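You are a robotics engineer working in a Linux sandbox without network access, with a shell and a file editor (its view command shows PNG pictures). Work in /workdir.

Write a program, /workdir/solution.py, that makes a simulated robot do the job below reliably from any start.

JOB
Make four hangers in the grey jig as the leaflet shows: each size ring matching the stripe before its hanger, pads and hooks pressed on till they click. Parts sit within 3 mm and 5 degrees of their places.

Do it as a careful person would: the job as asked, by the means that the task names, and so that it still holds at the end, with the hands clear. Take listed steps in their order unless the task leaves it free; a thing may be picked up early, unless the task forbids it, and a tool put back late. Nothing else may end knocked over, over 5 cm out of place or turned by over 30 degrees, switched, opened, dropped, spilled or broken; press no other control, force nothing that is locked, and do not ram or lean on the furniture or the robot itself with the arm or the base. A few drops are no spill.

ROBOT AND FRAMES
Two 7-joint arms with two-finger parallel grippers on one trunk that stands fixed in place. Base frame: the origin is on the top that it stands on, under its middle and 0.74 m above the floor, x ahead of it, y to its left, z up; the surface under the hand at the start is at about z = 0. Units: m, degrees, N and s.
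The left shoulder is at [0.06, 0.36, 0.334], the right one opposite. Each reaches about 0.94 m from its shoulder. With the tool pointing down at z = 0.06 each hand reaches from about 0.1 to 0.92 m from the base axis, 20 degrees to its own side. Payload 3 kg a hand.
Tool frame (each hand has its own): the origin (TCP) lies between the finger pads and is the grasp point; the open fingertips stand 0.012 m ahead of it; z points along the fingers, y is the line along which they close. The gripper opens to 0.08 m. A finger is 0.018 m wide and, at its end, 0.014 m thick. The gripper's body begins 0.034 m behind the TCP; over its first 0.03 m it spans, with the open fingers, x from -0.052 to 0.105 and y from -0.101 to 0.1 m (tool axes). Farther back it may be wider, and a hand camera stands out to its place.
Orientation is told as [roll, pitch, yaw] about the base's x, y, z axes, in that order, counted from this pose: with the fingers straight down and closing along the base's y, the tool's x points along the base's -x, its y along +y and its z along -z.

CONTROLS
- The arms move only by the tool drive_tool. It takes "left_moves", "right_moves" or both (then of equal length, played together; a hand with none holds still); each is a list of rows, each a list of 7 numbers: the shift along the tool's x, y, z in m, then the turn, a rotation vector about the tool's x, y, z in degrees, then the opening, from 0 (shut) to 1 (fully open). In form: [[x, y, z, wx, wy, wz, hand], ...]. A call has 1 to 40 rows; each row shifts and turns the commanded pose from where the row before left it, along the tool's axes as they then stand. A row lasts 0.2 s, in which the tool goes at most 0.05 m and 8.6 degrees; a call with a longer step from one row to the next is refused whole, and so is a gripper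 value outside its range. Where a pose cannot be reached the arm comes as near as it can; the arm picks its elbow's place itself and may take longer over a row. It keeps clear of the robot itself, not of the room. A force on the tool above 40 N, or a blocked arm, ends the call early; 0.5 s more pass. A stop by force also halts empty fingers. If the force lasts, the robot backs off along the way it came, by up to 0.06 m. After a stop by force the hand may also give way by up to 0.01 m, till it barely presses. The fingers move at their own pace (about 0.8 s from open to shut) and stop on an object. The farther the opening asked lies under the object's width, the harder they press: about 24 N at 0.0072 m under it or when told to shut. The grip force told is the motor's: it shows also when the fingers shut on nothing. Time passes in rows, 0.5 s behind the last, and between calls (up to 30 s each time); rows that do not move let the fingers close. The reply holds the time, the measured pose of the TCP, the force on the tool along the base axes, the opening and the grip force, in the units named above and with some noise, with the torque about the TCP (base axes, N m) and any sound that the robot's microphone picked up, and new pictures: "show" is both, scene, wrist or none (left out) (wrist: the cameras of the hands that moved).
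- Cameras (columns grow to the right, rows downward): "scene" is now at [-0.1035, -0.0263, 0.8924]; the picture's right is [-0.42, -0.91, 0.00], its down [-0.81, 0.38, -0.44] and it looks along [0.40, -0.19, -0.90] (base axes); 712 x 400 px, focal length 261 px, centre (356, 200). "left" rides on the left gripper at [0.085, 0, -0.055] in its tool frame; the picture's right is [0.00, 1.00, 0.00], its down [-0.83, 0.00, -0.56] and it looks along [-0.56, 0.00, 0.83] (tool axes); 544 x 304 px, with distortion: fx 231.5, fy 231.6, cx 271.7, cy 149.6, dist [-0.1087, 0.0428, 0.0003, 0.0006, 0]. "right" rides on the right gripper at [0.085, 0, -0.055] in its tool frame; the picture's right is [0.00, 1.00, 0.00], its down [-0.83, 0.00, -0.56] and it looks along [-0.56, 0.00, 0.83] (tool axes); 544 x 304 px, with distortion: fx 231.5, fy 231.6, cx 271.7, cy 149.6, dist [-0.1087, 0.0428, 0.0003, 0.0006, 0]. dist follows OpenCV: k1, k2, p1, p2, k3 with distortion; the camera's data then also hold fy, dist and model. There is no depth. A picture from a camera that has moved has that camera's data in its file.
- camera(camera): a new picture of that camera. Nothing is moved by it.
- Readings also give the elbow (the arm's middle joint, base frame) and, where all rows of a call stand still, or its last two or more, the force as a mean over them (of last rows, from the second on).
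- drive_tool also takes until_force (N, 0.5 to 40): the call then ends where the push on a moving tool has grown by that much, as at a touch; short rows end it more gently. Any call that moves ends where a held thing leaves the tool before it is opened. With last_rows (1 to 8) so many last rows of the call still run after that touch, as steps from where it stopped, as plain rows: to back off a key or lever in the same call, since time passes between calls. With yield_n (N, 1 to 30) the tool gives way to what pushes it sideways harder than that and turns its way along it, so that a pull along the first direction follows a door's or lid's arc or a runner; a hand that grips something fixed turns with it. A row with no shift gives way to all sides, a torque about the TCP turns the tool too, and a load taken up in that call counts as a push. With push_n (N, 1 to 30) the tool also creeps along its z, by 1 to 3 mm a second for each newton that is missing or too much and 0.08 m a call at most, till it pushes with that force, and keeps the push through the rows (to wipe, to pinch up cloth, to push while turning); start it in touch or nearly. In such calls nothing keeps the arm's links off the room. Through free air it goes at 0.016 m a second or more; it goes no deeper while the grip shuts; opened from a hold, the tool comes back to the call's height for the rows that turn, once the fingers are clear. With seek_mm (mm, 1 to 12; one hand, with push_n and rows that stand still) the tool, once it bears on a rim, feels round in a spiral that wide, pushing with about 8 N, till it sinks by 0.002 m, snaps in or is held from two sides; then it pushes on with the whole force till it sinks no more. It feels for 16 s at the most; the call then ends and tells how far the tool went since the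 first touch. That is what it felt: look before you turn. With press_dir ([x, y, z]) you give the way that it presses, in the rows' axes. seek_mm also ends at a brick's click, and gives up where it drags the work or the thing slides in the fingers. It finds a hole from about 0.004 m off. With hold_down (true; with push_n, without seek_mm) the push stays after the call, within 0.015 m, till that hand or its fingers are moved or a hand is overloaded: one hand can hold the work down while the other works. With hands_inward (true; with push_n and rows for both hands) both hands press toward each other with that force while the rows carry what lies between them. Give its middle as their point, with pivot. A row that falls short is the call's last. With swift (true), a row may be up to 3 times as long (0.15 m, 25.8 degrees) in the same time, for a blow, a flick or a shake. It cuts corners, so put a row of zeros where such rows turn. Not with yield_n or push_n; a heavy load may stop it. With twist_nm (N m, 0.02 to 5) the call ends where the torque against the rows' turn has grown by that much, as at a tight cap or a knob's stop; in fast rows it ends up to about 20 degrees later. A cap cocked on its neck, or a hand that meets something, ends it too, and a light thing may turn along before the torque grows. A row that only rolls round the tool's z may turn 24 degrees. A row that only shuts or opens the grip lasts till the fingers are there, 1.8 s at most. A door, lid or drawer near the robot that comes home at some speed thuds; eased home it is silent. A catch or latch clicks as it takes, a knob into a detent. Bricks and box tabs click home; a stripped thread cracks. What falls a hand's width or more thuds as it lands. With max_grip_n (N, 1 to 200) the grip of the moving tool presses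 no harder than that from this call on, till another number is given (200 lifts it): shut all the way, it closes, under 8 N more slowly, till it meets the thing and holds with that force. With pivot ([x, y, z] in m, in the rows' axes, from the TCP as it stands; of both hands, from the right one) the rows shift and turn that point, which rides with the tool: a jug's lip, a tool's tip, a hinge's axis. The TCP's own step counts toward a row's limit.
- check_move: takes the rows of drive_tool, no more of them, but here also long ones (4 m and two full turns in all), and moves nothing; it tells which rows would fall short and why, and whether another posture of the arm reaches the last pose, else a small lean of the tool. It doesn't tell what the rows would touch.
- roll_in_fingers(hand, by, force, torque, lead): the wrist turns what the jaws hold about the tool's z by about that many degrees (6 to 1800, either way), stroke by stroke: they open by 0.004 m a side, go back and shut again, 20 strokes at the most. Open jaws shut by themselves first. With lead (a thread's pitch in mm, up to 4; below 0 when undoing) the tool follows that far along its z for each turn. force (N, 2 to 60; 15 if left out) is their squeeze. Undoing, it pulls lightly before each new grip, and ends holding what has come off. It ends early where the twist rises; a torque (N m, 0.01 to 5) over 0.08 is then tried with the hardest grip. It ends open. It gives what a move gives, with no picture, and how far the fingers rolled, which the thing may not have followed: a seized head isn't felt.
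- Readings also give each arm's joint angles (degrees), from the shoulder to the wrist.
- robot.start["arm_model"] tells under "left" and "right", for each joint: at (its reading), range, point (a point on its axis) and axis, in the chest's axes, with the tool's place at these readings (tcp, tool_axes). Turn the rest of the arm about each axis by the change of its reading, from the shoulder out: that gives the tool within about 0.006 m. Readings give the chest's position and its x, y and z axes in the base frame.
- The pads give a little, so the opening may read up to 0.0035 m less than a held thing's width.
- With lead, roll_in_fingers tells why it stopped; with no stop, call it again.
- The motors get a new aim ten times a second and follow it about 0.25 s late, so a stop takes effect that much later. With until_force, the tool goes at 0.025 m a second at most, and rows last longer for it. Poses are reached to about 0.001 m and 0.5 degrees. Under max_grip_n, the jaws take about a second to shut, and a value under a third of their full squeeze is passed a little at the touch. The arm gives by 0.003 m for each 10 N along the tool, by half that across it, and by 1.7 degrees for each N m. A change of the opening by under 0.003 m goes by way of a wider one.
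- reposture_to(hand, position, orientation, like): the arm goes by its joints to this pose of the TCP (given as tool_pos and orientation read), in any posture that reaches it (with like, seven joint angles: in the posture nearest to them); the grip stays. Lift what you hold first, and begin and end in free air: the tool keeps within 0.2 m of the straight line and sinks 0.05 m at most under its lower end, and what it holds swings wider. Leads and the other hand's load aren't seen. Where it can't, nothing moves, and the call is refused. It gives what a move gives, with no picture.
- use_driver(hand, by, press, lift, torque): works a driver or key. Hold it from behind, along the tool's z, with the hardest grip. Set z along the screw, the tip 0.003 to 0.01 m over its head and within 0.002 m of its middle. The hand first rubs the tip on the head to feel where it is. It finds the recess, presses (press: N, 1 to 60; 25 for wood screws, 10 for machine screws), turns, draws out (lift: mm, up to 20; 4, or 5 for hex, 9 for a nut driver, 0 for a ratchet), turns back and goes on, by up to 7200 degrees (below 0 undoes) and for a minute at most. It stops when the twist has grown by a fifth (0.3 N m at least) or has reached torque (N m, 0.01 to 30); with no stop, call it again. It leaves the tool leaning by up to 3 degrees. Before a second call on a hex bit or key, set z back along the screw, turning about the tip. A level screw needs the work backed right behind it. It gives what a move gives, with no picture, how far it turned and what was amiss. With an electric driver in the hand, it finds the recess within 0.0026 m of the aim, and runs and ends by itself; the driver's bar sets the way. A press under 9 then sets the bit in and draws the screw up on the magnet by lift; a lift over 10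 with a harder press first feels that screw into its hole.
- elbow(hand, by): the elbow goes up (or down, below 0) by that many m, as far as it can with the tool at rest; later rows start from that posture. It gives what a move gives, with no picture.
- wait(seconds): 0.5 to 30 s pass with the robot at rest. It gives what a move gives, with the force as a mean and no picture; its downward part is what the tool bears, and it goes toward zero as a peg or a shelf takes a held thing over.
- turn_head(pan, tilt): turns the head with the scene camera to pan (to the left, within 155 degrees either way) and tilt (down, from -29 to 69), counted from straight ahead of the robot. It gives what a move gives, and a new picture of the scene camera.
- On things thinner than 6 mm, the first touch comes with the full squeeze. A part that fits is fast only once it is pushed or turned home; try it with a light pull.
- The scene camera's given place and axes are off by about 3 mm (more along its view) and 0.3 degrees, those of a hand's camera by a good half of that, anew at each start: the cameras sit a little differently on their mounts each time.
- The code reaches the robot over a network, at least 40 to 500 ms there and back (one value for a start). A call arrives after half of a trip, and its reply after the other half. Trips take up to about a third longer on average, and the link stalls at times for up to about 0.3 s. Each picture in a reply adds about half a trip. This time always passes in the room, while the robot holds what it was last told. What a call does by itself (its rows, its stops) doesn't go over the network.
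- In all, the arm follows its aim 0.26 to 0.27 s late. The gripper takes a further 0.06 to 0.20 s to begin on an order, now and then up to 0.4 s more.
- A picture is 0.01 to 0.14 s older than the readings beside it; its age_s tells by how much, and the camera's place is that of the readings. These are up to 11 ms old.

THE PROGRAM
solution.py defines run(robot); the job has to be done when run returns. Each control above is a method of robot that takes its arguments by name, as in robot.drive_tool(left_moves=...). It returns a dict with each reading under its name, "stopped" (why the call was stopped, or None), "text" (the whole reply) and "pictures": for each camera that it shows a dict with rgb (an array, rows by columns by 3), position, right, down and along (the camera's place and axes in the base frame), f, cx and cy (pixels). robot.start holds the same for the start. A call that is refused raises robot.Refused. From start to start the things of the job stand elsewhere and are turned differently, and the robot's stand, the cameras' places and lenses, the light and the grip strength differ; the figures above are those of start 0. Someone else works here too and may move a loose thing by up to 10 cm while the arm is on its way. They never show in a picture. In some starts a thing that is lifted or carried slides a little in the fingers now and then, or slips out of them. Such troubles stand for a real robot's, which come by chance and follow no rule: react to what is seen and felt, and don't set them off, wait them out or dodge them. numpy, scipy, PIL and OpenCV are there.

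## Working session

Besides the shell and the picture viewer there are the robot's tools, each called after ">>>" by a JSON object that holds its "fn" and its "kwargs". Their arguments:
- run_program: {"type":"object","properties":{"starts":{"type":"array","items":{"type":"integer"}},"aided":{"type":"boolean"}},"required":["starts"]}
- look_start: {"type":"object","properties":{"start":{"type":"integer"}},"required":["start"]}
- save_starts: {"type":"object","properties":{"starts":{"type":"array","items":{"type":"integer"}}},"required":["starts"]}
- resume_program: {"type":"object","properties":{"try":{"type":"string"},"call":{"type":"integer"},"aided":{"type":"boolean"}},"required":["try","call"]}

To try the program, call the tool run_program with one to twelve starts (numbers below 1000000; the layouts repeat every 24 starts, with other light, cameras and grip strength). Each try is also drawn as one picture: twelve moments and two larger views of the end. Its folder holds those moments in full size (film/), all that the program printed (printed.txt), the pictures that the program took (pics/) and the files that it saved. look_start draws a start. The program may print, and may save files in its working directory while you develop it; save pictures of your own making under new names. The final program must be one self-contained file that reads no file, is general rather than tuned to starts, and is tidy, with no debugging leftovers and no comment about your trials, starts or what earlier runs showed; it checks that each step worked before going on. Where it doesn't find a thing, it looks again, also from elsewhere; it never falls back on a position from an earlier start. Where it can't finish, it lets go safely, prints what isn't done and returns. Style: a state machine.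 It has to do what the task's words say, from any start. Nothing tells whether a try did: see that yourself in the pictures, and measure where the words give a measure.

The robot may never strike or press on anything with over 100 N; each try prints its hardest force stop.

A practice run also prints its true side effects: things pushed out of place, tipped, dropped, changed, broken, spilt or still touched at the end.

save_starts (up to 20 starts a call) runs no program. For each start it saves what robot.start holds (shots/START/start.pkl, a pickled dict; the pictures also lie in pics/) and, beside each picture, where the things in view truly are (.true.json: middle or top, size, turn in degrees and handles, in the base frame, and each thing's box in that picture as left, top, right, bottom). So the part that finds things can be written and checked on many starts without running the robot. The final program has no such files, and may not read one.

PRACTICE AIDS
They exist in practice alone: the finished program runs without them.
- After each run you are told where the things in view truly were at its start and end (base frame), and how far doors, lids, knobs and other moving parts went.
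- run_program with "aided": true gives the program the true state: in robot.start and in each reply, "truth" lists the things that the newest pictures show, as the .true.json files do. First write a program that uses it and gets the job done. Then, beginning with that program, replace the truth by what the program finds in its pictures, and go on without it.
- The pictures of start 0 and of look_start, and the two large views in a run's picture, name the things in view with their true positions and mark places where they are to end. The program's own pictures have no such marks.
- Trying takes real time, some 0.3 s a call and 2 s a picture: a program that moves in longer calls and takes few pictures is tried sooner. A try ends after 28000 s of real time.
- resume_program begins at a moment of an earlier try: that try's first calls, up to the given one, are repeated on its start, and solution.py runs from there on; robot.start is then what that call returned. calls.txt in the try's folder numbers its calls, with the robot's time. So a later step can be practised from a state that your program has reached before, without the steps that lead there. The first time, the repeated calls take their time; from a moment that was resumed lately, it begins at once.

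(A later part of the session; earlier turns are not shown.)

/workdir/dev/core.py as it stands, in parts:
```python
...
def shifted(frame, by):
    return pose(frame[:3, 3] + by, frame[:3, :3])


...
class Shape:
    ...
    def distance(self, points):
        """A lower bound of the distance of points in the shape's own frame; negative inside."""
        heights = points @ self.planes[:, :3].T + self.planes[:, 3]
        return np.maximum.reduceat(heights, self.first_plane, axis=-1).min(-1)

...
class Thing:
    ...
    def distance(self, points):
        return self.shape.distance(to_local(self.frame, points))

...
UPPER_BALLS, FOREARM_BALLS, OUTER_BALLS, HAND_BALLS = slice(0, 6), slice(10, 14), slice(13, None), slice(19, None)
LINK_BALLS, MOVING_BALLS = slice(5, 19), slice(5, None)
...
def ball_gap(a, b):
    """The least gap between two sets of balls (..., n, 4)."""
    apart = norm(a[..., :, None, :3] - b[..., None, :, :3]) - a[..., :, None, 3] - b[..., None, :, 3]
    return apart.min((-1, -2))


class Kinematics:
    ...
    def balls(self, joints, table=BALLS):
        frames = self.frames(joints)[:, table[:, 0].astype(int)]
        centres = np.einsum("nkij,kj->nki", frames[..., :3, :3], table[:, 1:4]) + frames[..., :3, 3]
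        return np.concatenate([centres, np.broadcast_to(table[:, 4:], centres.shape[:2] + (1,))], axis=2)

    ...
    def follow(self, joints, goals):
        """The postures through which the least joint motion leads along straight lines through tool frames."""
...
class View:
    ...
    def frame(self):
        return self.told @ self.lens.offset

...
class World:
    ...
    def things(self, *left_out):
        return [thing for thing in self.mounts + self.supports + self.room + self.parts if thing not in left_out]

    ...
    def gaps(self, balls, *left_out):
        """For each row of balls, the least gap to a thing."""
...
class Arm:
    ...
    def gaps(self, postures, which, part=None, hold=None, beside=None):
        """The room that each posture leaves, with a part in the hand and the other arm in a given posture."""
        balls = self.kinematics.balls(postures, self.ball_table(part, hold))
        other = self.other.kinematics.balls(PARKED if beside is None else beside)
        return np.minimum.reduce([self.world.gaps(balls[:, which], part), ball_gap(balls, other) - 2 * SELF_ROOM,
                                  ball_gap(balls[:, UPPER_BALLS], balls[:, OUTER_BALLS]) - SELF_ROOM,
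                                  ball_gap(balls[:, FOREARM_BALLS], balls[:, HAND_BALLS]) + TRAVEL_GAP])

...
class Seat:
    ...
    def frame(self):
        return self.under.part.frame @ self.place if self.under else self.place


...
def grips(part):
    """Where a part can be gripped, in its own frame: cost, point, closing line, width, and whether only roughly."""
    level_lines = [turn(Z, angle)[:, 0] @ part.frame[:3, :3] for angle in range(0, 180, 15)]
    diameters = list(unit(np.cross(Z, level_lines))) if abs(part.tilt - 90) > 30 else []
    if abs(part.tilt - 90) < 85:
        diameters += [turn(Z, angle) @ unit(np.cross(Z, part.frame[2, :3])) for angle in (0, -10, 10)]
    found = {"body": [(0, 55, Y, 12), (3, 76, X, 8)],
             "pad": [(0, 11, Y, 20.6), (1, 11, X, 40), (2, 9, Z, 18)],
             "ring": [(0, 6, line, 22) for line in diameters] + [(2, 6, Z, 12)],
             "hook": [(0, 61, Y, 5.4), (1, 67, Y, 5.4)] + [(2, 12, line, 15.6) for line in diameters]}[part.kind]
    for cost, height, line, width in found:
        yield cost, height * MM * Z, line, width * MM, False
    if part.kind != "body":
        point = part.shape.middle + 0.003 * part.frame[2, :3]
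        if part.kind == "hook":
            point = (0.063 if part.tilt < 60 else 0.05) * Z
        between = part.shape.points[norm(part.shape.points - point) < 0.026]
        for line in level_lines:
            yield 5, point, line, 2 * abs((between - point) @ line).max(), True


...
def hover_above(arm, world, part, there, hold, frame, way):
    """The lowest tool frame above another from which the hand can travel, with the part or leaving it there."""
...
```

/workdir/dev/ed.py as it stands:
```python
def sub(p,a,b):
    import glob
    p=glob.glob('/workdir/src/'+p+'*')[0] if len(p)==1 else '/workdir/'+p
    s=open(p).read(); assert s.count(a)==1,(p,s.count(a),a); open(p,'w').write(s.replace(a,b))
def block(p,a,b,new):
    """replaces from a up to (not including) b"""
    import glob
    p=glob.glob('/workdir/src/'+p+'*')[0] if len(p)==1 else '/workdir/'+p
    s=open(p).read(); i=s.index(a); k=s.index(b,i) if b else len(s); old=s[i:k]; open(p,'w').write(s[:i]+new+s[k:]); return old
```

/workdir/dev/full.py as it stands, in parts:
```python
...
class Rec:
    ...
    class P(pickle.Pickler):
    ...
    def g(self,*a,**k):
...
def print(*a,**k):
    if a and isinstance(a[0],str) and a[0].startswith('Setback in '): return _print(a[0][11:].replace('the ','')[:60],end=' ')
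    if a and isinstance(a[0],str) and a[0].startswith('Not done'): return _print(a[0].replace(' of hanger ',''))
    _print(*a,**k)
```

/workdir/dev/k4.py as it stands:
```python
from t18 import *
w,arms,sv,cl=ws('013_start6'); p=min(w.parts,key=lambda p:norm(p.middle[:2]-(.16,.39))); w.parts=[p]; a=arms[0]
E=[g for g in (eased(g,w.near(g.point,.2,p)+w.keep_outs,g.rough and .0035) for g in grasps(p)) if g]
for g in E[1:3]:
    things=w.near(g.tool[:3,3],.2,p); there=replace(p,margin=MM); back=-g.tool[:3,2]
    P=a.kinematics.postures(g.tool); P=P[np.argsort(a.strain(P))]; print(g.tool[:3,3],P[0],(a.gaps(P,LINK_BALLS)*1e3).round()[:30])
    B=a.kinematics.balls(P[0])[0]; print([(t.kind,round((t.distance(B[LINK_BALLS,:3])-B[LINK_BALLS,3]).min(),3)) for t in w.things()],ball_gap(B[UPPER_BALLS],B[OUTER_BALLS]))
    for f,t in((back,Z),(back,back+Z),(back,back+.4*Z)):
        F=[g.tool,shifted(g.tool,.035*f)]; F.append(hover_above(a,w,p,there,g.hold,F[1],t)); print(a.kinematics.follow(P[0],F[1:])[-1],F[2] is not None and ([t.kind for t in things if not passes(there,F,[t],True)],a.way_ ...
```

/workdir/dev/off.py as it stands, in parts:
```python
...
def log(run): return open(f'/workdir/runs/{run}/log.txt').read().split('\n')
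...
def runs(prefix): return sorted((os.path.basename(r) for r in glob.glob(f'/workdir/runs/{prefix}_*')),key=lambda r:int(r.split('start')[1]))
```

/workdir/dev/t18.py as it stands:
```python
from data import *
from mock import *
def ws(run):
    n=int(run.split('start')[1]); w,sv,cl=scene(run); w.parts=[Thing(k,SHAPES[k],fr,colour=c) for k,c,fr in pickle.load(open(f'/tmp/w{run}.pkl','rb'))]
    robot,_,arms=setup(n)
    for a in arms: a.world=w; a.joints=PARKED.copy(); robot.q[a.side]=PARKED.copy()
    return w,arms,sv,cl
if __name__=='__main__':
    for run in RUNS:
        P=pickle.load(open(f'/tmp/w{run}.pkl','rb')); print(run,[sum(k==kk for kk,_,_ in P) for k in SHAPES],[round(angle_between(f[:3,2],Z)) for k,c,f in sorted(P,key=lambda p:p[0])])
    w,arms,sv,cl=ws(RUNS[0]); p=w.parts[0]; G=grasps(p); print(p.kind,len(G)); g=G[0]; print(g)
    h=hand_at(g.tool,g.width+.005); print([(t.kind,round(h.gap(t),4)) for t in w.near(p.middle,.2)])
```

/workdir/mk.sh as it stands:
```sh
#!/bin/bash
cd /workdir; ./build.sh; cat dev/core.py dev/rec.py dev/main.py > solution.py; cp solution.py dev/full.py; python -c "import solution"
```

```bash
cd /workdir/dev && export OMP_NUM_THREADS=1 OPENBLAS_NUM_THREADS=1 && head -7 k4.py > k5.py && cat >> k5.py <<'E'
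    F=[g.tool,shifted(g.tool,.035*back)]; F.append(hover_above(a,w,p,there,g.hold,F[1],Z)); path=a.kinematics.follow(P[0],F[1:]); print(a.gaps(path,LINK_BALLS),a.gaps(path[-1],MOVING_BALLS,p,g.hold))
    B=a.kinematics.balls(path[-1])[0]; print([(t.kind,round((t.distance(B[5:,:3])-B[5:,3]).min(),3)) for t in w.things()],ball_gap(B[UPPER_BALLS],B[OUTER_BALLS]),ball_gap(B[FOREARM_BALLS],B[HAND_BALLS]),w.jig.frame[:3,3]); break
E
python k5.py | tail -2
```

```text
[0.027 0.023 0.008 0.008 0.009 0.009 0.009 0.009 0.008] [0.008]
[('post', np.float64(0.281)), ('column', np.float64(0.066)), ('column', np.float64(0.585)), ('table', np.float64(0.083)), ('rack', np.float64(0.067)), ('board', np.float64(0.528)), ('jig', np.float64(0.228)), ('leaflet', np.float64(0.204)), ('boxes', np.float64(0.102)), ('clothes', np.float64(0.143)), ('wall', np.float64(0.249)), ('wall', np.float64(0.159)), ('wall', np.float64(0.008)), ('ring', np.float64(0.071))] 0.10775100881925151 0.12653697113408843 [ 0.334 -0.06   0.   ]
```

```bash
cd /workdir/dev && export OMP_NUM_THREADS=1 OPENBLAS_NUM_THREADS=1 && python - <<'E'
from ed import *
sub('n',"range(0, 180, 15)","range(0, 180, 10)")
E
cd .. && ./mk.sh && cd dev && python k3.py | tail -12
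```

```text
    True 44 yaw -170 lean -31 [(32, True), (39, False)]
    True 42 yaw 180 lean -31 [(27, True), (38, False)]
    True 44 yaw -170 lean -35 [(31, True), (21, False)]
013_start6 ring [0.163 0.395 0.006] 27 [('rack', array([0.344, 0.245])), ('board', array([ 0.329, -0.366]))]
    True 22 yaw 10 lean 57 [(60, False), (0, False)]
    True 22 yaw 20 lean 57 [(60, True), (0, False)]
    True 22 yaw 30 lean 57 [(59, False), (0, False)]
    True 22 yaw 50 lean 60 [(60, False), (0, False)]
    True 22 yaw 10 lean 60 [(61, False), (0, False)]
    True 22 yaw 20 lean 60 [(61, True), (0, False)]
    True 22 yaw 30 lean 60 [(61, False), (0, False)]
    True 22 yaw 40 lean 60 [(61, False), (0, False)]
```

>>> {"fn": "run_program", "kwargs": {"starts": [0,2,5,6,7,10,12,16,19,21,22,23], "aided": true}}

```text
start 0: the simulator could not run this start; take another

start 2: the program ran to its end; ended at 875 s after 411 calls; force stops 0; side effects: none; picture: runs/022_start2/film.png
truly, at the start (base frame, m): white hanger body middle [0.302, 0.145, 0.051], turned -90.0 degrees; yellow size ring middle [0.292, 0.305, 0.006], turned 55.0 degrees; white hanger body middle [0.346, 0.145, 0.051], turned -90.0 degrees; red size ring middle [0.481, 0.183, 0.006], turned -140.0 degrees; white hanger body middle [0.39, 0.145, 0.051], turned -90.0 degrees; green size ring middle [0.163, 0.054, 0.006], turned 26.0 degrees; white hanger body middle [0.434, 0.145, 0.051], turned -90.0 degrees; blue size ring middle [0.241, 0.227, 0.014], turned -81.0 degrees; black swivel hook middle [0.381, -0.331, 0.043], turned -147.0 degrees; grey shoulder pad middle [0.137, -0.198, 0.009], turned -41.0 degrees; grey shoulder pad middle [0.37, -0.43, 0.017], turned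 130.0 degrees; grey shoulder pad middle [0.47, -0.568, 0.009], turned 94.0 degrees; grey shoulder pad middle [0.444, -0.416, 0.016], turned 50.0 degrees; black swivel hook middle [0.274, -0.672, 0.035], turned 31.0 degrees; grey shoulder pad middle [0.382, -0.66, 0.009], turned -169.0 degrees; grey shoulder pad middle [0.282, -0.489, 0.017], turned -118.0 degrees
truly, at the end (base frame, m): white hanger body middle [0.419, -0.16, 0.055], turned -90.0 degrees; yellow size ring middle [0.292, 0.305, 0.006], turned 55.0 degrees; red size ring middle [0.483, 0.183, 0.006], turned -140.0 degrees; white hanger body middle [0.452, 0.148, 0.006], turned -94.0 degrees; green size ring middle [0.163, 0.054, 0.006], turned 26.0 degrees; white hanger body middle [0.366, -0.16, 0.055], turned -90.0 degrees; blue size ring middle [0.114, 0.058, 0.006], turned 36.0 degrees; grey shoulder pad middle [0.216, -0.379, 0.016], turned 170.0 degrees; black swivel hook middle [0.381, -0.331, 0.043], turned -147.0 degrees; grey shoulder pad middle [0.101, -0.194, 0.009], turned -95.0 degrees; grey shoulder pad middle [0.37, -0.43, 0.017], turned 130.0 degrees; black swivel hook middle [0.191, -0.374, 0.019], turned 90.0 degrees; grey shoulder pad middle [0.47, -0.568, 0.009], turned 94.0 degrees; grey shoulder pad middle [0.444, -0.416, 0.016], turned 50.0 degrees; black swivel hook middle [0.274, -0.672, 0.035], turned 31.0 degrees; grey shoulder pad middle [0.382, -0.66, 0.009], turned -169.0 degrees
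[61] [61] carry: body slipped out of fingers [70] inspect: no body is to be seen where it was [104] pick: left hand met something [147] carry: left hand met something [167] inspect: no body is to be seen where it was [214] stage body t85 [245] stage body t90 [274] inspect: no body is to be seen where it was [285] inspect: no body is to be seen where it was [371] plan: there is no way to take body [377] plan: there is no way to take body [383] plan: there is no way to take body [389] plan: there is no way to take body [395] plan: there is no way to take body [401] plan: there is no way to take body [407] plan: there is no way to take body Not done: body3, body4, pad1, pad1, pad2, pad2, pad3, pad3, pad4, pad4, ring1, ring2, ring3, ring4, hook1, hook2, hook3, hook4
calls 411 real 2059 cpu 358

start 5: the program ran to its end; ended at 1661 s after 732 calls; force stops 2, the hardest at 40 N; side effects: none; picture: runs/022_start5/film.png
truly, at the start (base frame, m): white hanger body middle [0.302, 0.345, 0.051], turned -90.0 degrees; yellow size ring middle [0.487, 0.355, 0.01], turned -90.0 degrees; white hanger body middle [0.346, 0.345, 0.051], turned -90.0 degrees; white hanger body middle [0.39, 0.345, 0.051], turned -90.0 degrees; white hanger body middle [0.434, 0.345, 0.051], turned -90.0 degrees; blue size ring middle [0.243, 0.243, 0.014], turned 93.0 degrees; grey shoulder pad middle [0.359, -0.193, 0.017], turned 66.0 degrees; grey shoulder pad middle [0.281, -0.475, 0.009], turned 37.0 degrees; black swivel hook middle [0.083, -0.04, 0.035], turned 130.0 degrees; grey shoulder pad middle [0.25, -0.338, 0.017], turned -3.0 degrees; grey shoulder pad middle [0.15, -0.164, 0.009], turned 52.0 degrees; black swivel hook middle [0.467, -0.233,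 0.035], turned -28.0 degrees; grey shoulder pad middle [0.35, -0.323, 0.017], turned -10.0 degrees; black swivel hook middle [0.425, -0.476, 0.035], turned -53.0 degrees; grey shoulder pad middle [0.338, -0.384, 0.017], turned -110.0 degrees; grey shoulder pad middle [0.202, -0.259, 0.012], turned 66.0 degrees
truly, at the end (base frame, m): white hanger body middle [0.251, 0.04, 0.055], turned -90.0 degrees; white hanger body middle [0.419, 0.04, 0.055], turned -90.0 degrees; red size ring middle [0.011, 0.264, 0.006], turned 137.0 degrees; white hanger body middle [0.363, 0.041, 0.055], turned -90.0 degrees; white hanger body middle [0.307, 0.04, 0.055], turned -90.0 degrees; grey shoulder pad middle [0.419, -0.06, 0.039], turned 89.0 degrees; grey shoulder pad middle [0.363, 0.141, 0.039], turned 90.0 degrees; black swivel hook middle [0.083, -0.04, 0.035], turned 130.0 degrees; grey shoulder pad middle [0.251, -0.06, 0.039], turned -90.0 degrees; grey shoulder pad middle [0.419, 0.14, 0.039], turned 90.0 degrees; black swivel hook middle [0.467, -0.233, 0.035], turned -28.0 degrees; grey shoulder pad middle [0.363, -0.059, 0.039], turned -90.0 degrees; black swivel hook middle [0.425, -0.476, 0.035], turned -53.0 degrees; grey shoulder pad middle [0.307, 0.14, 0.039], turned -90.0 degrees; grey shoulder pad middle [0.251, 0.14, 0.039], turned 90.0 degrees
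[58] pick: left arm has no free path [157] carry: left hand met something [249] pick: right hand met something [295] pick: left arm has no free path [311] pick: left arm has no free path [355] pick: left arm has no free path [388] stage pad t23 [398] pick: left arm has no free path [415] pick: left hand met something [482] stage pad t22 [587] stage ring t0 [594] pick: left arm has no free path [599] stage ring t0 [607] pick: fingers did not close on ring as planned [614] stage ring t93 [673] inspect: no ring is to be seen where it was [721] plan: there is no way to take ring [732] plan: there is no way to take ring [732] inspect: right arm has no free path [732] inspect: right arm has no free path [732] inspect: right arm has no free path [732] inspect: right arm has no free path [732] inspect: right arm has no free path [732] inspect: right arm has no free path [732] search: right arm has no free path [732] search: right arm has no free path [732] search: right arm has no free path [732] search: right arm has no free path Not done: ring3, hook1, hook2, hook3, hook4
calls 732 real 2618 cpu 284

start 6: the program ran to its end; ended at 2574 s after 1037 calls; force stops 1, the hardest at 40 N; side effects: none; picture: runs/022_start6/film.png
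truly, at the start (base frame, m): white hanger body middle [0.302, 0.245, 0.051], turned -90.0 degrees; yellow size ring middle [0.231, 0.403, 0.006], turned -44.0 degrees; white hanger body middle [0.346, 0.245, 0.051], turned -90.0 degrees; red size ring middle [0.213, 0.121, 0.011], turned -85.0 degrees; white hanger body middle [0.39, 0.245, 0.051], turned -90.0 degrees; green size ring middle [0.163, 0.395, 0.006], turned 68.0 degrees; white hanger body middle [0.434, 0.245, 0.051], turned -90.0 degrees; blue size ring middle [0.168, 0.045, 0.006], turned -14.0 degrees; grey shoulder pad middle [0.348, -0.369, 0.017], turned 61.0 degrees; grey shoulder pad middle [0.465, -0.54, 0.009], turned -20.0 degrees; grey shoulder pad middle [0.168, -0.34, 0.009], turned 83.0 degrees; grey shoulder pad middle [0.213, -0.25, 0.012], turned 102.0 degrees; black swivel hook middle [0.174, -0.162, 0.035], turned -72.0 degrees; grey shoulder pad middle [0.444, -0.254, 0.016], turned -8.0 degrees; grey shoulder pad middle [0.362, -0.299, 0.017], turned 92.0 degrees; grey shoulder pad middle [0.42, -0.355, 0.017], turned -3.0 degrees
truly, at the end (base frame, m): white hanger body middle [0.307, -0.06, 0.055], turned -90.0 degrees; yellow size ring middle [0.251, -0.061, 0.08], turned -50.0 degrees; white hanger body middle [0.419, -0.06, 0.055], turned -90.0 degrees; red size ring middle [0.306, -0.061, 0.08], turned -157.0 degrees; white hanger body middle [0.363, -0.059, 0.055], turned -90.0 degrees; white hanger body middle [0.251, -0.06, 0.055], turned -90.0 degrees; grey shoulder pad middle [0.363, 0.041, 0.039], turned 90.0 degrees; grey shoulder pad middle [0.251, 0.04, 0.039], turned -90.0 degrees; black swivel hook middle [0.363, -0.059, 0.121], turned -90.0 degrees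; grey shoulder pad middle [0.251, -0.16, 0.039], turned -90.0 degrees; grey shoulder pad middle [0.363, -0.159, 0.039], turned 91.0 degrees; black swivel hook middle [0.419, -0.06, 0.121], turned -90.0 degrees; grey shoulder pad middle [0.307, -0.16, 0.039], turned 90.0 degrees; grey shoulder pad middle [0.419, -0.16, 0.039], turned 90.0 degrees; black swivel hook middle [0.307, -0.06, 0.121], turned -90.0 degrees; grey shoulder pad middle [0.419, 0.04, 0.039], turned -90.0 degrees
[178] stage pad t0 [185] pick: left arm has no free path [193] stage pad t0 [203] pick: left arm has no free path [304] stage pad t23 [363] stage pad t0 [479] stage hook t0 [503] stage pad t0 [515] pick: left arm has no free path [523] stage pad t0 [535] pick: left arm has no free path [543] stage pad t0 [555] pick: left arm has no free path [563] stage pad t0 [573] pick: left arm has no free path [581] stage pad t0 [741] stage ring t180 [799] inspect: no hook is to be seen where it was [931] inspect: no hook is to be seen where it was [981] inspect: no hook is to be seen where it was [1035] inspect: no hook is to be seen where it was Not done: hook4
calls 1037 real 3471 cpu 376

start 7: the program did not end by itself; ended at 61 s after 41 calls; force stops 0; side effects: none; picture: runs/022_start7/film.png
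truly, at the start (base frame, m): white hanger body middle [0.295, 0.449, 0.051], turned -92.0 degrees; white hanger body middle [0.339, 0.448, 0.051], turned -92.0 degrees; white hanger body middle [0.383, 0.446, 0.051], turned -92.0 degrees; white hanger body middle [0.427, 0.445, 0.051], turned -92.0 degrees; blue size ring middle [0.219, 0.341, 0.014], turned 116.0 degrees; grey shoulder pad middle [0.148, -0.145, 0.009], turned 114.0 degrees; grey shoulder pad middle [0.071, -0.166, 0.009], turned -147.0 degrees; black swivel hook middle [0.111, 0.157, 0.035], turned -76.0 degrees; grey shoulder pad middle [0.47, -0.288, 0.009], turned 64.0 degrees; grey shoulder pad middle [0.422, -0.19, 0.017], turned -55.0 degrees; black swivel hook middle [0.376, -0.356, 0.035], turned -30.0 degrees; grey shoulder pad middle [0.326, -0.191, 0.017], turned -98.0 degrees; grey shoulder pad middle [0.428, -0.055, 0.017], turned -15.0 degrees; black swivel hook middle [0.361, -0.268, 0.043], turned 99.0 degrees; grey shoulder pad middle [0.259, -0.139, 0.017], turned -55.0 degrees; grey shoulder pad middle [0.372, -0.145, 0.017], turned -94.0 degrees
truly, at the end (base frame, m): white hanger body middle [0.295, 0.449, 0.051], turned -92.0 degrees; yellow size ring middle [0.121, 0.565, 0.006], turned 4.0 degrees; white hanger body middle [0.339, 0.448, 0.051], turned -92.0 degrees; red size ring middle [0.219, 0.596, 0.011], turned -72.0 degrees; white hanger body middle [0.383, 0.446, 0.051], turned -92.0 degrees; green size ring middle [0.166, 0.401, 0.006], turned -129.0 degrees; white hanger body middle [0.427, 0.445, 0.051], turned -92.0 degrees; blue size ring middle [0.219, 0.341, 0.014], turned 116.0 degrees; grey shoulder pad middle [0.148, -0.145, 0.009], turned 114.0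 degrees; grey shoulder pad middle [0.071, -0.166, 0.009], turned -147.0 degrees; black swivel hook middle [0.111, 0.157, 0.035], turned -76.0 degrees; grey shoulder pad middle [0.47, -0.288, 0.009], turned 64.0 degrees; grey shoulder pad middle [0.422, -0.19, 0.017], turned -55.0 degrees; black swivel hook middle [0.376, -0.356, 0.035], turned -30.0 degrees; grey shoulder pad middle [0.326, -0.191, 0.017], turned -98.0 degrees; black swivel hook middle [0.361, -0.268, 0.043], turned 99.0 degrees

start 10: the program ran to its end; ended at 1985 s after 944 calls; force stops 1, the hardest at 40 N; side effects: none; picture: runs/022_start10/film.png
truly, at the start (base frame, m): white hanger body middle [0.302, 0.245, 0.051], turned -90.0 degrees; yellow size ring middle [0.181, 0.243, 0.006], turned -141.0 degrees; white hanger body middle [0.346, 0.245, 0.051], turned -90.0 degrees; white hanger body middle [0.39, 0.245, 0.051], turned -90.0 degrees; green size ring middle [0.148, 0.095, 0.006], turned 156.0 degrees; white hanger body middle [0.434, 0.245, 0.051], turned -90.0 degrees; blue size ring middle [0.192, 0.3, 0.006], turned -126.0 degrees; grey shoulder pad middle [0.452, -0.415, 0.014], turned 33.0 degrees; grey shoulder pad middle [0.376, -0.5, 0.017], turned 35.0 degrees; grey shoulder pad middle [0.464, -0.485, 0.009], turned -24.0 degrees; grey shoulder pad middle [0.256, -0.269, 0.017], turned 118.0 degrees; black swivel hook middle [0.282, -0.55, 0.035], turned 7.0 degrees; grey shoulder pad middle [0.159, -0.245, 0.009], turned -90.0 degrees; grey shoulder pad middle [0.175, -0.312, 0.009], turned -40.0 degrees; black swivel hook middle [0.361, -0.396, 0.043], turned -172.0 degrees; grey shoulder pad middle [0.443, -0.346, 0.016], turned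 151.0 degrees
truly, at the end (base frame, m): white hanger body middle [0.307, -0.06, 0.055], turned -90.0 degrees; yellow size ring middle [0.251, -0.06, 0.08], turned -137.0 degrees; white hanger body middle [0.419, -0.06, 0.055], turned -90.0 degrees; red size ring middle [0.306, -0.06, 0.08], turned 48.0 degrees; white hanger body middle [0.363, -0.06, 0.055], turned -90.0 degrees; green size ring middle [0.363, -0.06, 0.08], turned -110.0 degrees; white hanger body middle [0.251, -0.06, 0.055], turned -90.0 degrees; blue size ring middle [0.419, -0.061, 0.08], turned -150.0 degrees; grey shoulder pad middle [0.251, 0.04, 0.039], turned 90.0 degrees; grey shoulder pad middle [0.419, -0.16, 0.039], turned 90.0 degrees; black swivel hook middle [0.251, -0.06, 0.121], turned -90.0 degrees; grey shoulder pad middle [0.419, 0.04, 0.039], turned -90.0 degrees; grey shoulder pad middle [0.363, -0.16, 0.039], turned 90.0 degrees; black swivel hook middle [0.307, -0.06, 0.121], turned -90.0 degrees; grey shoulder pad middle [0.363, 0.04, 0.039], turned -90.0 degrees; grey shoulder pad middle [0.307, -0.16, 0.039], turned 90.0 degrees
[108] pick: left arm has no free path [165] stage pad t0 [175] pick: left arm has no free path [182] stage pad t0 [194] carry: stopped in row 5 (left hand): held thing left tool; c [234] pick: pad is not where it was [332] stage pad t180 [342] pick: left arm has no free path [351] stage pad t180 [362] pick: left arm has no free path [379] stage hook t0 [437] stage pad t12 [495] stage pad t0 [500] pick: pad is not where it was [508] stage pad t180 [518] carry: right arm has no free path [519] carry: right arm has no free path [536] stage pad t90 [595] stage pad t0 [600] pick: pad is not where it was [610] stage pad t0 [615] pick: pad is not where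 it was [625] stage pad t0 [647] stage pad t0 [788] stage ring t48 All four hangers are made.
calls 944 real 3216 cpu 352

start 12: the program ran to its end; ended at 1728 s after 764 calls; force stops 0; side effects: none; picture: runs/022_start12/film.png
truly, at the start (base frame, m): white hanger body middle [0.302, 0.345, 0.051], turned -90.0 degrees; yellow size ring middle [0.144, 0.206, 0.006], turned 24.0 degrees; white hanger body middle [0.346, 0.345, 0.051], turned -90.0 degrees; white hanger body middle [0.39, 0.345, 0.051], turned -90.0 degrees; green size ring middle [0.156, 0.069, 0.006], turned -93.0 degrees; white hanger body middle [0.434, 0.345, 0.051], turned -90.0 degrees; blue size ring middle [0.196, 0.32, 0.006], turned 19.0 degrees; grey shoulder pad middle [0.252, -0.215, 0.017], turned 94.0 degrees; grey shoulder pad middle [0.241, -0.164, 0.017], turned -180.0 degrees; black swivel hook middle [0.444, -0.47, 0.035], turned -35.0 degrees; grey shoulder pad middle [0.371, -0.22, 0.017], turned -1.0 degrees; grey shoulder pad middle [0.169, -0.167, 0.009], turned -32.0 degrees; black swivel hook middle [0.18, -0.373, 0.035], turned -122.0 degrees; grey shoulder pad middle [0.166, -0.291, 0.009], turned 166.0 degrees; grey shoulder pad middle [0.312, -0.477, 0.009], turned -16.0 degrees; black swivel hook middle [0.434, -0.306, 0.043], turned -109.0 degrees
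truly, at the end (base frame, m): white hanger body middle [0.307, 0.04, 0.055], turned -90.0 degrees; yellow size ring middle [0.251, 0.041, 0.08], turned 14.0 degrees; white hanger body middle [0.419, 0.04, 0.055], turned -90.0 degrees; red size ring middle [0.307, 0.039, 0.08], turned 72.0 degrees; white hanger body middle [0.363, 0.04, 0.055], turned -90.0 degrees; green size ring middle [0.363, 0.04, 0.08], turned -158.0 degrees; white hanger body middle [0.251, 0.041, 0.055], turned -90.0 degrees; blue size ring middle [0.419, 0.039, 0.08], turned -22.0 degrees; grey shoulder pad middle [0.251, 0.141, 0.039], turned 90.0 degrees; grey shoulder pad middle [0.251, -0.059, 0.039], turned -91.0 degrees; black swivel hook middle [0.419, 0.04, 0.121], turned -90.0 degrees; grey shoulder pad middle [0.363, -0.06, 0.039], turned -90.0 degrees; grey shoulder pad middle [0.419, 0.14, 0.039], turned -90.0 degrees; black swivel hook middle [0.251, 0.041, 0.121], turned -90.0 degrees; grey shoulder pad middle [0.363, 0.14, 0.039], turned 90.0 degrees; grey shoulder pad middle [0.307, 0.14, 0.039], turned -90.0 degrees
[213] stage pad t0 [454] pick: right hand met something [512] carry: left arm has no free path [518] carry: left arm has no free path [578] pick: left arm has no free path [596] pick: left arm has no free path [689] stage hook t0 [699] pick: left arm has no free path [705] stage hook t0 [715] pick: left arm has no free path [721] stage hook t0 All four hangers are made.
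calls 764 real 2708 cpu 198

start 16: the program ran to its end; ended at 2049 s after 969 calls; force stops 0; side effects: none; picture: runs/022_start16/film.png
truly, at the start (base frame, m): white hanger body middle [0.302, 0.245, 0.051], turned -90.0 degrees; white hanger body middle [0.346, 0.245, 0.051], turned -90.0 degrees; red size ring middle [0.059, 0.187, 0.006], turned 0.0 degrees; white hanger body middle [0.39, 0.245, 0.051], turned -90.0 degrees; green size ring middle [0.195, 0.352, 0.006], turned -152.0 degrees; white hanger body middle [0.434, 0.245, 0.051], turned -90.0 degrees; blue size ring middle [0.17, -0.033, 0.006], turned -40.0 degrees; grey shoulder pad middle [0.4, -0.28, 0.017], turned 22.0 degrees; grey shoulder pad middle [0.165, -0.237, 0.009], turned -121.0 degrees; grey shoulder pad middle [0.364, -0.366, 0.017], turned 81.0 degrees; black swivel hook middle [0.19, -0.339, 0.035], turned 72.0 degrees; grey shoulder pad middle [0.164, -0.111, 0.009], turned -101.0 degrees; grey shoulder pad middle [0.389, -0.589, 0.009], turned 132.0 degrees; black swivel hook middle [0.428, -0.4, 0.043], turned -157.0 degrees; grey shoulder pad middle [0.298, -0.421, 0.017], turned 49.0 degrees; grey shoulder pad middle [0.301, -0.533, 0.011], turned -16.0 degrees
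truly, at the end (base frame, m): white hanger body middle [0.251, -0.06, 0.055], turned -90.0 degrees; yellow size ring middle [0.251, -0.061, 0.08], turned 109.0 degrees; white hanger body middle [0.419, -0.059, 0.055], turned -90.0 degrees; red size ring middle [0.307, -0.059, 0.08], turned 40.0 degrees; white hanger body middle [0.364, -0.06, 0.055], turned -90.0 degrees; green size ring middle [0.364, -0.06, 0.08], turned -168.0 degrees; white hanger body middle [0.307, -0.059, 0.055], turned -90.0 degrees; blue size ring middle [0.419, -0.059, 0.08], turned 24.0 degrees; grey shoulder pad middle [0.251, -0.16, 0.039], turned 90.0 degrees; grey shoulder pad middle [0.307, 0.041, 0.039], turned -90.0 degrees; black swivel hook middle [0.307, -0.059, 0.121], turned -90.0 degrees; grey shoulder pad middle [0.363, 0.04, 0.039], turned 90.0 degrees; grey shoulder pad middle [0.419, 0.041, 0.039], turned 90.0 degrees; black swivel hook middle [0.251, -0.06, 0.121], turned -90.0 degrees; grey shoulder pad middle [0.419, -0.159, 0.039], turned -90.0 degrees; grey shoulder pad middle [0.308, -0.159, 0.039], turned 90.0 degrees
[62] pick: left arm has no free path [84] carry: right hand met something [90] carry: right hand met something [95] carry: right hand met something [100] carry: right hand met something [105] carry: right hand met something [110] carry: right hand met something [115] carry: right hand met something [183] pick: left arm has no free path [197] pick: left arm has no free path [234] pick: body is not where it was [273] stage pad t0 [324] stage pad t90 [503] stage pad t0 [688] stage hook t96 [716] stage hook t96 [746] stage hook t96 [790] pick: left arm has no free path [809] pick: left arm has no free path [879] pick: left arm has no free path [898] pick: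 left arm has no free path All four hangers are made.
calls 969 real 3070 cpu 257

start 19: the program ran to its end; ended at 1902 s after 892 calls; force stops 0; side effects: none; picture: runs/022_start19/film.png
truly, at the start (base frame, m): white hanger body middle [0.298, 0.148, 0.051], turned -92.0 degrees; yellow size ring middle [0.128, 0.105, 0.006], turned 8.0 degrees; white hanger body middle [0.342, 0.146, 0.051], turned -92.0 degrees; red size ring middle [0.041, 0.109, 0.006], turned 88.0 degrees; white hanger body middle [0.386, 0.144, 0.051], turned -92.0 degrees; green size ring middle [0.234, 0.187, 0.014], turned -32.0 degrees; white hanger body middle [0.43, 0.142, 0.051], turned -92.0 degrees; blue size ring middle [0.177, 0.06, 0.006], turned -118.0 degrees; grey shoulder pad middle [0.182, -0.171, 0.009], turned -79.0 degrees; black swivel hook middle [0.467, -0.472, 0.035], turned -174.0 degrees; grey shoulder pad middle [0.39, -0.548, 0.017], turned -142.0 degrees; grey shoulder pad middle [0.349, -0.378, 0.017], turned 103.0 degrees; black swivel hook middle [0.156, -0.252, 0.035], turned -22.0 degrees; grey shoulder pad middle [0.334, -0.513, 0.017], turned 12.0 degrees; grey shoulder pad middle [0.436, -0.658, 0.009], turned 28.0 degrees; black swivel hook middle [0.442, -0.602, 0.01], turned 76.0 degrees
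truly, at the end (base frame, m): white hanger body middle [0.307, -0.159, 0.055], turned -90.0 degrees; yellow size ring middle [0.251, -0.161, 0.08], turned -14.0 degrees; white hanger body middle [0.419, -0.159, 0.055], turned -90.0 degrees; red size ring middle [0.308, -0.16, 0.08], turned 108.0 degrees; white hanger body middle [0.363, -0.159, 0.055], turned -90.0 degrees; green size ring middle [0.364, -0.159, 0.08], turned -116.0 degrees; white hanger body middle [0.252, -0.16, 0.055], turned -90.0 degrees; blue size ring middle [0.418, -0.16, 0.08], turned -24.0 degrees; grey shoulder pad middle [0.364, -0.259, 0.039], turned -91.0 degrees; grey shoulder pad middle [0.252, -0.26, 0.039], turned -90.0 degrees; black swivel hook middle [0.419, -0.159, 0.121], turned -90.0 degrees; grey shoulder pad middle [0.363, -0.059, 0.039], turned -89.0 degrees; grey shoulder pad middle [0.419, -0.259, 0.039], turned 90.0 degrees; black swivel hook middle [0.307, -0.159, 0.121], turned -90.0 degrees; grey shoulder pad middle [0.307, -0.259, 0.039], turned 90.0 degrees; grey shoulder pad middle [0.252, -0.06, 0.039], turned -90.0 degrees
[222] stage pad t0 [277] insert: pad of hanger 2 did not go home [321] stage pad t0 [350] stage pad t0 [404] stage pad t0 [435] pick: left arm has no free path [453] pick: left arm has no free path [692] stage hook t87 [777] insert: hook of hanger 2 did not go home [822] stage hook t0 All four hangers are made.
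calls 892 real 3233 cpu 265

start 21: the program ran to its end; ended at 1653 s after 770 calls; force stops 0; side effects: none; picture: runs/022_start21/film.png
truly, at the start (base frame, m): white hanger body middle [0.302, 0.445, 0.051], turned -90.0 degrees; white hanger body middle [0.346, 0.445, 0.051], turned -90.0 degrees; white hanger body middle [0.39, 0.445, 0.051], turned -90.0 degrees; green size ring middle [0.476, 0.516, 0.011], turned 84.0 degrees; white hanger body middle [0.434, 0.445, 0.051], turned -90.0 degrees; grey shoulder pad middle [0.231, -0.247, 0.017], turned -137.0 degrees; grey shoulder pad middle [0.397, -0.094, 0.017], turned -93.0 degrees; black swivel hook middle [0.476, -0.316, 0.035], turned 27.0 degrees; grey shoulder pad middle [0.191, -0.34, 0.009], turned -131.0 degrees; grey shoulder pad middle [0.409, -0.152, 0.017], turned -149.0 degrees; black swivel hook middle [0.161, -0.133, 0.035], turned -65.0 degrees; grey shoulder pad middle [0.355, -0.338, 0.009], turned -167.0 degrees; grey shoulder pad middle [0.457, -0.045, 0.012], turned 134.0 degrees; black swivel hook middle [0.267, -0.362, 0.035], turned -96.0 degrees; grey shoulder pad middle [0.268, -0.13, 0.017], turned -158.0 degrees; grey shoulder pad middle [0.348, -0.13, 0.017], turned 75.0 degrees
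truly, at the end (base frame, m): white hanger body middle [0.25, 0.14, 0.055], turned 90.0 degrees; white hanger body middle [0.418, 0.139, 0.055], turned -90.0 degrees; red size ring middle [0.174, 0.376, 0.006], turned -101.0 degrees; white hanger body middle [0.362, 0.14, 0.055], turned -90.0 degrees; white hanger body middle [0.306, 0.139, 0.055], turned -90.0 degrees; grey shoulder pad middle [0.418, 0.239, 0.039], turned -90.0 degrees; grey shoulder pad middle [0.306, 0.239, 0.039], turned -90.0 degrees; black swivel hook middle [0.476, -0.316, 0.035], turned 27.0 degrees; grey shoulder pad middle [0.25, 0.24, 0.039], turned 90.0 degrees; grey shoulder pad middle [0.307, 0.039, 0.039], turned 90.0 degrees; black swivel hook middle [0.161, -0.133, 0.035], turned -65.0 degrees; grey shoulder pad middle [0.362, 0.04, 0.039], turned -90.0 degrees; grey shoulder pad middle [0.25, 0.04, 0.039], turned 91.0 degrees; black swivel hook middle [0.319, -0.211, 0.043], turned -90.0 degrees; grey shoulder pad middle [0.362, 0.24, 0.039], turned -89.0 degrees; grey shoulder pad middle [0.418, 0.039, 0.039], turned 90.0 degrees
[240] stage pad t0 [240] pick: right arm has no free path [244] stage pad t0 [254] pick: fingers did not close on pad as planned [284] stage pad t0 [331] stage pad t23 [380] stage hook t0 [406] stage pad t0 [415] pick: left arm has no free path [421] stage pad t0 [430] pick: left arm has no free path [436] stage pad t0 [483] stage ring t0 [490] pick: left arm has no free path [495] plan: there is no way to take ring [506] pick: ring is not where it was [516] inspect: no ring is to be seen where it was [579] stage ring t34 [629] plan: there is no way to take ring [635] plan: there is no way to take ring [641] plan: there is no way to take ring [645] plan: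 there is no way to take ring [649] plan: there is no way to take ring [653] plan: there is no way to take ring Not done: ring3, hook1, hook2, hook3, hook4
calls 770 real 2891 cpu 386

start 22: the program ran to its end; ended at 1630 s after 825 calls; force stops 0; side effects: none; picture: runs/022_start22/film.png
truly, at the start (base frame, m): white hanger body middle [0.302, 0.345, 0.051], turned -90.0 degrees; yellow size ring middle [0.263, 0.514, 0.006], turned 94.0 degrees; white hanger body middle [0.346, 0.345, 0.051], turned -90.0 degrees; red size ring middle [0.487, 0.402, 0.01], turned 84.0 degrees; white hanger body middle [0.39, 0.345, 0.051], turned -90.0 degrees; green size ring middle [0.191, 0.263, 0.006], turned -122.0 degrees; white hanger body middle [0.434, 0.345, 0.051], turned -90.0 degrees; blue size ring middle [0.363, 0.544, 0.006], turned 53.0 degrees; grey shoulder pad middle [0.322, -0.198, 0.017], turned -72.0 degrees; grey shoulder pad middle [0.465, -0.204, 0.009], turned -149.0 degrees; black swivel hook middle [0.484, -0.289, 0.035], turned 78.0 degrees; grey shoulder pad middle [0.342, -0.482, 0.009], turned 75.0 degrees; grey shoulder pad middle [0.348, -0.37, 0.017], turned 38.0 degrees; black swivel hook middle [0.181, -0.325, 0.006], turned -92.0 degrees; grey shoulder pad middle [0.168, -0.155, 0.009], turned 21.0 degrees; grey shoulder pad middle [0.362, -0.298, 0.017], turned -159.0 degrees
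truly, at the end (base frame, m): white hanger body middle [0.307, 0.041, 0.055], turned -90.0 degrees; yellow size ring middle [0.251, 0.039, 0.08], turned 77.0 degrees; white hanger body middle [0.419, 0.04, 0.055], turned -90.0 degrees; red size ring middle [0.307, 0.041, 0.08], turned 88.0 degrees; white hanger body middle [0.363, 0.04, 0.055], turned -90.0 degrees; green size ring middle [0.363, 0.04, 0.08], turned -63.0 degrees; white hanger body middle [0.251, 0.04, 0.055], turned -90.0 degrees; blue size ring middle [0.418, 0.04, 0.08], turned 82.0 degrees; grey shoulder pad middle [0.419, 0.14, 0.039], turned -90.0 degrees; grey shoulder pad middle [0.251, -0.06, 0.039], turned -90.0 degrees; black swivel hook middle [0.251, 0.04, 0.121], turned -90.0 degrees; grey shoulder pad middle [0.307, -0.059, 0.039], turned 90.0 degrees; grey shoulder pad middle [0.307, 0.141, 0.039], turned 90.0 degrees; black swivel hook middle [0.307, 0.041, 0.121], turned -90.0 degrees; grey shoulder pad middle [0.419, -0.06, 0.039], turned 90.0 degrees; grey shoulder pad middle [0.363, -0.06, 0.039], turned -91.0 degrees
[312] stage pad t90 [340] stage pad t180 [366] stage pad t0 [401] pick: left arm has no free path [536] stage ring t88 [616] stage hook t96 [626] pick: left arm has no free path [635] stage hook t96 [722] stage hook t96 [775] stage hook t0 All four hangers are made.
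calls 825 real 2658 cpu 210

start 23: the program ran to its end; ended at 1711 s after 841 calls; force stops 1, the hardest at 40 N; side effects: none; picture: runs/022_start23/film.png
truly, at the start (base frame, m): white hanger body middle [0.302, 0.245, 0.051], turned -90.0 degrees; yellow size ring middle [0.156, -0.119, 0.006], turned 58.0 degrees; white hanger body middle [0.346, 0.245, 0.051], turned -90.0 degrees; red size ring middle [0.109, 0.195, 0.006], turned -147.0 degrees; white hanger body middle [0.39, 0.245, 0.051], turned -90.0 degrees; green size ring middle [0.367, 0.435, 0.006], turned 39.0 degrees; white hanger body middle [0.434, 0.245, 0.051], turned -90.0 degrees; blue size ring middle [0.086, 0.252, 0.006], turned 80.0 degrees; grey shoulder pad middle [0.453, -0.404, 0.014], turned 165.0 degrees; grey shoulder pad middle [0.312, -0.388, 0.017], turned -152.0 degrees; black swivel hook middle [0.091, -0.051, 0.035], turned 133.0 degrees; grey shoulder pad middle [0.4, -0.567, 0.009], turned 1.0 degrees; grey shoulder pad middle [0.303, -0.564, 0.009], turned -32.0 degrees; black swivel hook middle [0.455, -0.288, 0.035], turned -4.0 degrees; grey shoulder pad middle [0.467, -0.539, 0.009], turned 135.0 degrees; grey shoulder pad middle [0.358, -0.5, 0.017], turned -81.0 degrees
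truly, at the end (base frame, m): white hanger body middle [0.251, -0.059, 0.055], turned -90.0 degrees; yellow size ring middle [0.25, -0.059, 0.08], turned -29.0 degrees; white hanger body middle [0.419, -0.06, 0.055], turned -90.0 degrees; red size ring middle [0.306, -0.06, 0.08], turned -123.0 degrees; white hanger body middle [0.362, -0.06, 0.055], turned -90.0 degrees; green size ring middle [0.362, -0.059, 0.08], turned 93.0 degrees; white hanger body middle [0.306, -0.059, 0.055], turned -90.0 degrees; blue size ring middle [0.418, -0.06, 0.08], turned -144.0 degrees; grey shoulder pad middle [0.251, -0.159, 0.039], turned -90.0 degrees; grey shoulder pad middle [0.418, -0.16, 0.039], turned -91.0 degrees; black swivel hook middle [0.419, -0.06, 0.121], turned -90.0 degrees; grey shoulder pad middle [0.362, 0.04, 0.039], turned 90.0 degrees; grey shoulder pad middle [0.419, 0.04, 0.039], turned -90.0 degrees; black swivel hook middle [0.306, -0.059, 0.121], turned -90.0 degrees; grey shoulder pad middle [0.251, 0.041, 0.039], turned 90.0 degrees; grey shoulder pad middle [0.306, -0.159, 0.039], turned -90.0 degrees
[61] pick: left arm has no free path [129] pick: left arm has no free path [143] pick: left arm has no free path [213] pick: left arm has no free path [374] stage pad t0 [422] stage pad t14 [548] carry: left arm has no free path [566] stage ring t0 [666] inspect: stopped (left hand): force on tool passed its limit [750] stage hook t0 [756] pick: hook is not where it was [762] stage hook t0 [788] inspect: no hook is to be seen where it was [794] stage hook t96 All four hangers are made.
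calls 841 real 2785 cpu 223
```

```bash
cd /workdir/runs; free -m | head -2; cat /sys/fs/cgroup/memory.max /sys/fs/cgroup/memory.events 2>/dev/null | tr '\n' ' '; tail -c 400 022_start7/printed.txt; tail -2 022_start7/log.txt | cut -c1-200; ls 022_start0 2>/dev/null | head -3; for s in 5 6 10 23; do echo == $s; grep -B2 -A1 "passed its limit" 022_start$s/log.txt | cut -c1-190; done
```

```text
               total        used        free      shared  buff/cache   available
Mem:            3984         329        3698          13         161        3654
40 repos r  60.9 [0.2874, -0.124, 0.1954] [0.2, 45.2, 29.9] [-0.2, 0.8, 0.6] 0.0802   [50, 3, -9, 137, 8, 84, 7]
41 camer r        {'taken': ''} 
log.txt
p0009.pkl
p0011.pkl
== 5
192 drive l {'until_force': 4} 395.0 [0.1495, -0.1634, 0.051] [0.0, -12.0, -127.8] [-0.1, 0.1, 0.2] 0.0365   
193 camer l        {'taken': ''} 
194 drive l {'until_force': 4} 398.9 [0.1481, -0.1639, 0.0139] [0.0, -12.0, -128.3] [-0.2, -0.9, 0.1] 0.0365 stopped in row 8 (left hand): the force on the tool passed its limit at 40 N (the
195 drive l  400.6 [0.1482, -0.164, 0.0139] [0.0, -12.0, -128.2] [0.4, 0.0, -0.2] 0.0207   
--
604 camer l        {'taken': ''} 
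605 drive l {'until_force': 4} 1367.0 [0.1815, 0.3946, 0.0223] [0.0, 52.0, 19.9] [-0.2, 0.4, 0.3] 0.0378   
606 drive l  1368.8 [0.1814, 0.3946, 0.0223] [0.0, 52.0, 20.0] [0.6, 0.0, 0.0] 0.0 stopped in row 1 (left hand): the force on the tool passed its limit at 40 N (the readings are from after t
607 drive l  1370.5 [0.1815, 0.3947, 0.0224] [0.0, 52.0, 20.0] [0.1, -0.9, 0.6] 0.038   
== 6
253 drive l {'until_force': 4} 591.2 [0.3632, 0.0423, 0.0475] [0.0, -0.2, -90.3] [-0.9, -0.6, 0.7] 0.0204 stopped in row 11 (left hand): the force on the tool changed by as much as was asked
254 drive l {'push_n': 15} 593.9 [0.3638, 0.0414, 0.0469] [0.2, 0.3, -90.1] [-1.4, 0.9, 14.8] 0.0204   
255 drive l {'push_n': 24} 596.5 [0.3635, 0.0391, 0.0441] [0.2, -0.3, -90.2] [-1.1, -2.1, 0.9] 0.0204 stopped in row 7 (left hand): the force on the tool passed its limit at 40 N (the readin
# insert > release cpu0.0 pad[0.363 0.039 0.072] yaw-90 tilt0 c0.60  
== 10
218 drive r {'until_force': 4} 420.7 [0.4198, -0.1637, 0.0466] [0.0, 0.0, 90.3] [0.7, 0.0, 1.8] 0.0206 stopped in row 12 (right hand): the force on the tool changed by as much as was asked; 
219 drive r {'push_n': 15} 423.2 [0.4201, -0.1635, 0.0457] [-0.1, 0.4, 90.2] [-4.3, -0.6, 15.5] 0.0206   
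220 drive r {'push_n': 24} 425.5 [0.4199, -0.1618, 0.0432] [0.0, -0.3, 90.4] [-0.7, 2.3, 1.5] 0.0206 stopped in row 7 (right hand): the force on the tool passed its limit at 40 N (the readin
# insert > release cpu0.0 pad[ 0.419 -0.157  0.073] yaw-90 tilt0 c0.60  
== 23
664 repos l  1312.0 [0.0251, 0.3704, 0.7649] [59.1, 31.2, -76.8] [0.5, 0.8, 0.7] 0.0385   [81, -57, 32, 106, -62, 151, -55]
665 repos l  1315.0 [0.298, 0.341, 0.582] [26.0, 36.2, -52.6] [0.3, 0.0, 0.3] 0.0385   [11, -48, 16, 128, -32, 111, -50]
666 repos l  1317.3 [0.3275, 0.5027, 0.4617] [9.6, 19.0, -26.2] [-1.3, 0.1, -0.4] 0.0385 stopped (left hand): the force on the tool passed its limit at 40 N (the readings are from after the 
# TROUBLE inspect stopped (left hand): the force on the tool passed its limit at 40 N (the readings are from after the stop); the commanded pose is now the measured one hook[ 0.091 -0.052  0
# recover > inspect cpu0.0 hook[ 0.091 -0.052  0.035] yaw133 tilt0 c0.71  
```

```bash
cd /workdir/dev && export OMP_NUM_THREADS=1 OPENBLAS_NUM_THREADS=1 && cat > b1.py <<'E'
from off import *
import collections
C=collections.Counter()
for run in runs(sys.argv[1]):
    L=log(run)
    for i,l in enumerate(L):
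        if 'REFUSED' in l: C[l.split('REFUSED')[1][:150]]+=1
        if 'TROUBLE' in l and 'no free path' in l and 'search' not in l and 'inspect' not in l:
            k=i-1; s=''
            while not L[k].startswith('#'): s=('R' if 'REFUSED' in L[k] else L[k].split()[2] if 'repos' in L[k] else '.')+s; k-=1
            print(run[9:],L[i-1].split()[0],s,end=' | ')
print(C)
E
python b1.py 022; sed -n '/^655 /,/^666 /p' ../runs/022_start23/log.txt | cut -c1-150
```

```text
5 58 lllRRlRlR | 5 295 rlllRlRlRlR | 5 311 rllRlRlRlR | 5 355 rllRlRlRlR | 5 398 rllRlRlRlR | 5 594 lRlRlRR | 6 185 lRlRlRR | 6 203 rllRlRlRlR | 6 515 rllllRlRlRlR | 6 535 rllllRlRlRlR | 6 555 rllllRlRlRlR | 6 573 rllRlRlRlR | 10 108 lRlRlRlR | 10 175 rllRlRlRlR | 10 342 rllRlRlRlR | 10 362 rlllRlRlRlR | 10 #  | 10 #  | 12 512 RlRlRlR | 12 518 RRRlR | 12 578 rlllRlRlRlR | 12 596 rlllRlRlR | 12 699 rllRlRlRlR | 12 715 rllRlRlRlR | 16 62 llRlRlRlR | 16 183 lRlRlRlR | 16 197 lllRlRRlR | 16 790 rllRlRlRlR | 16 809 rllRlRlRlR | 16 879 rllRlRlRlR | 16 898 rlllRlRlRlR | 19 435 rlllRlRlR | 19 453 rlllRlRlR | 21 #  | 21 415 rlRlRlRlR | 21 430 rlRlRlRlR | 21 490 lRlRlRR | 22 401 rlRlRlRlR | 22 626 rllRlRlRlR | 23 61 llRlRlRlR | 23 129 lRlRlRlR | 23 143 lllRlRRlR | 23 213 rllRlRlRlR | 23 548 RlRlRlR | Counter({' it found no way there; nothing moved': 212})
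655 reposture_to REFUSED it found no way there; nothing moved
656 repos l  1301.9 [0.1029, -0.0699, 0.1354] [-0.3, -0.3, 116.2] [1.4, 0.1, -0.4] 0.0385   [55, 3, 29, 150, -3, 28, -157]
657 reposture_to REFUSED it found no way there; nothing moved
658 reposture_to REFUSED it found no way there; nothing moved
659 reposture_to REFUSED it found no way there; nothing moved
660 reposture_to REFUSED it found no way there; nothing moved
661 repos l  1304.6 [0.1018, -0.0697, 0.1355] [-0.3, -0.3, 113.0] [0.2, 0.2, 0.4] 0.0385   [55, 3, 29, 150, -3, 28, -160]
662 reposture_to REFUSED it found no way there; nothing moved
663 repos l  1308.8 [0.375, 0.115, 0.5687] [3.7, 34.9, -175.0] [1.1, 0.2, 0.0] 0.0385   [23, -45, 16, 134, -10, 62, -136]
664 repos l  1312.0 [0.0251, 0.3704, 0.7649] [59.1, 31.2, -76.8] [0.5, 0.8, 0.7] 0.0385   [81, -57, 32, 106, -62, 151, -55]
665 repos l  1315.0 [0.298, 0.341, 0.582] [26.0, 36.2, -52.6] [0.3, 0.0, 0.3] 0.0385   [11, -48, 16, 128, -32, 111, -50]
666 repos l  1317.3 [0.3275, 0.5027, 0.4617] [9.6, 19.0, -26.2] [-1.3, 0.1, -0.4] 0.0385 stopped (left hand): the force on the tool passed its limit a
```

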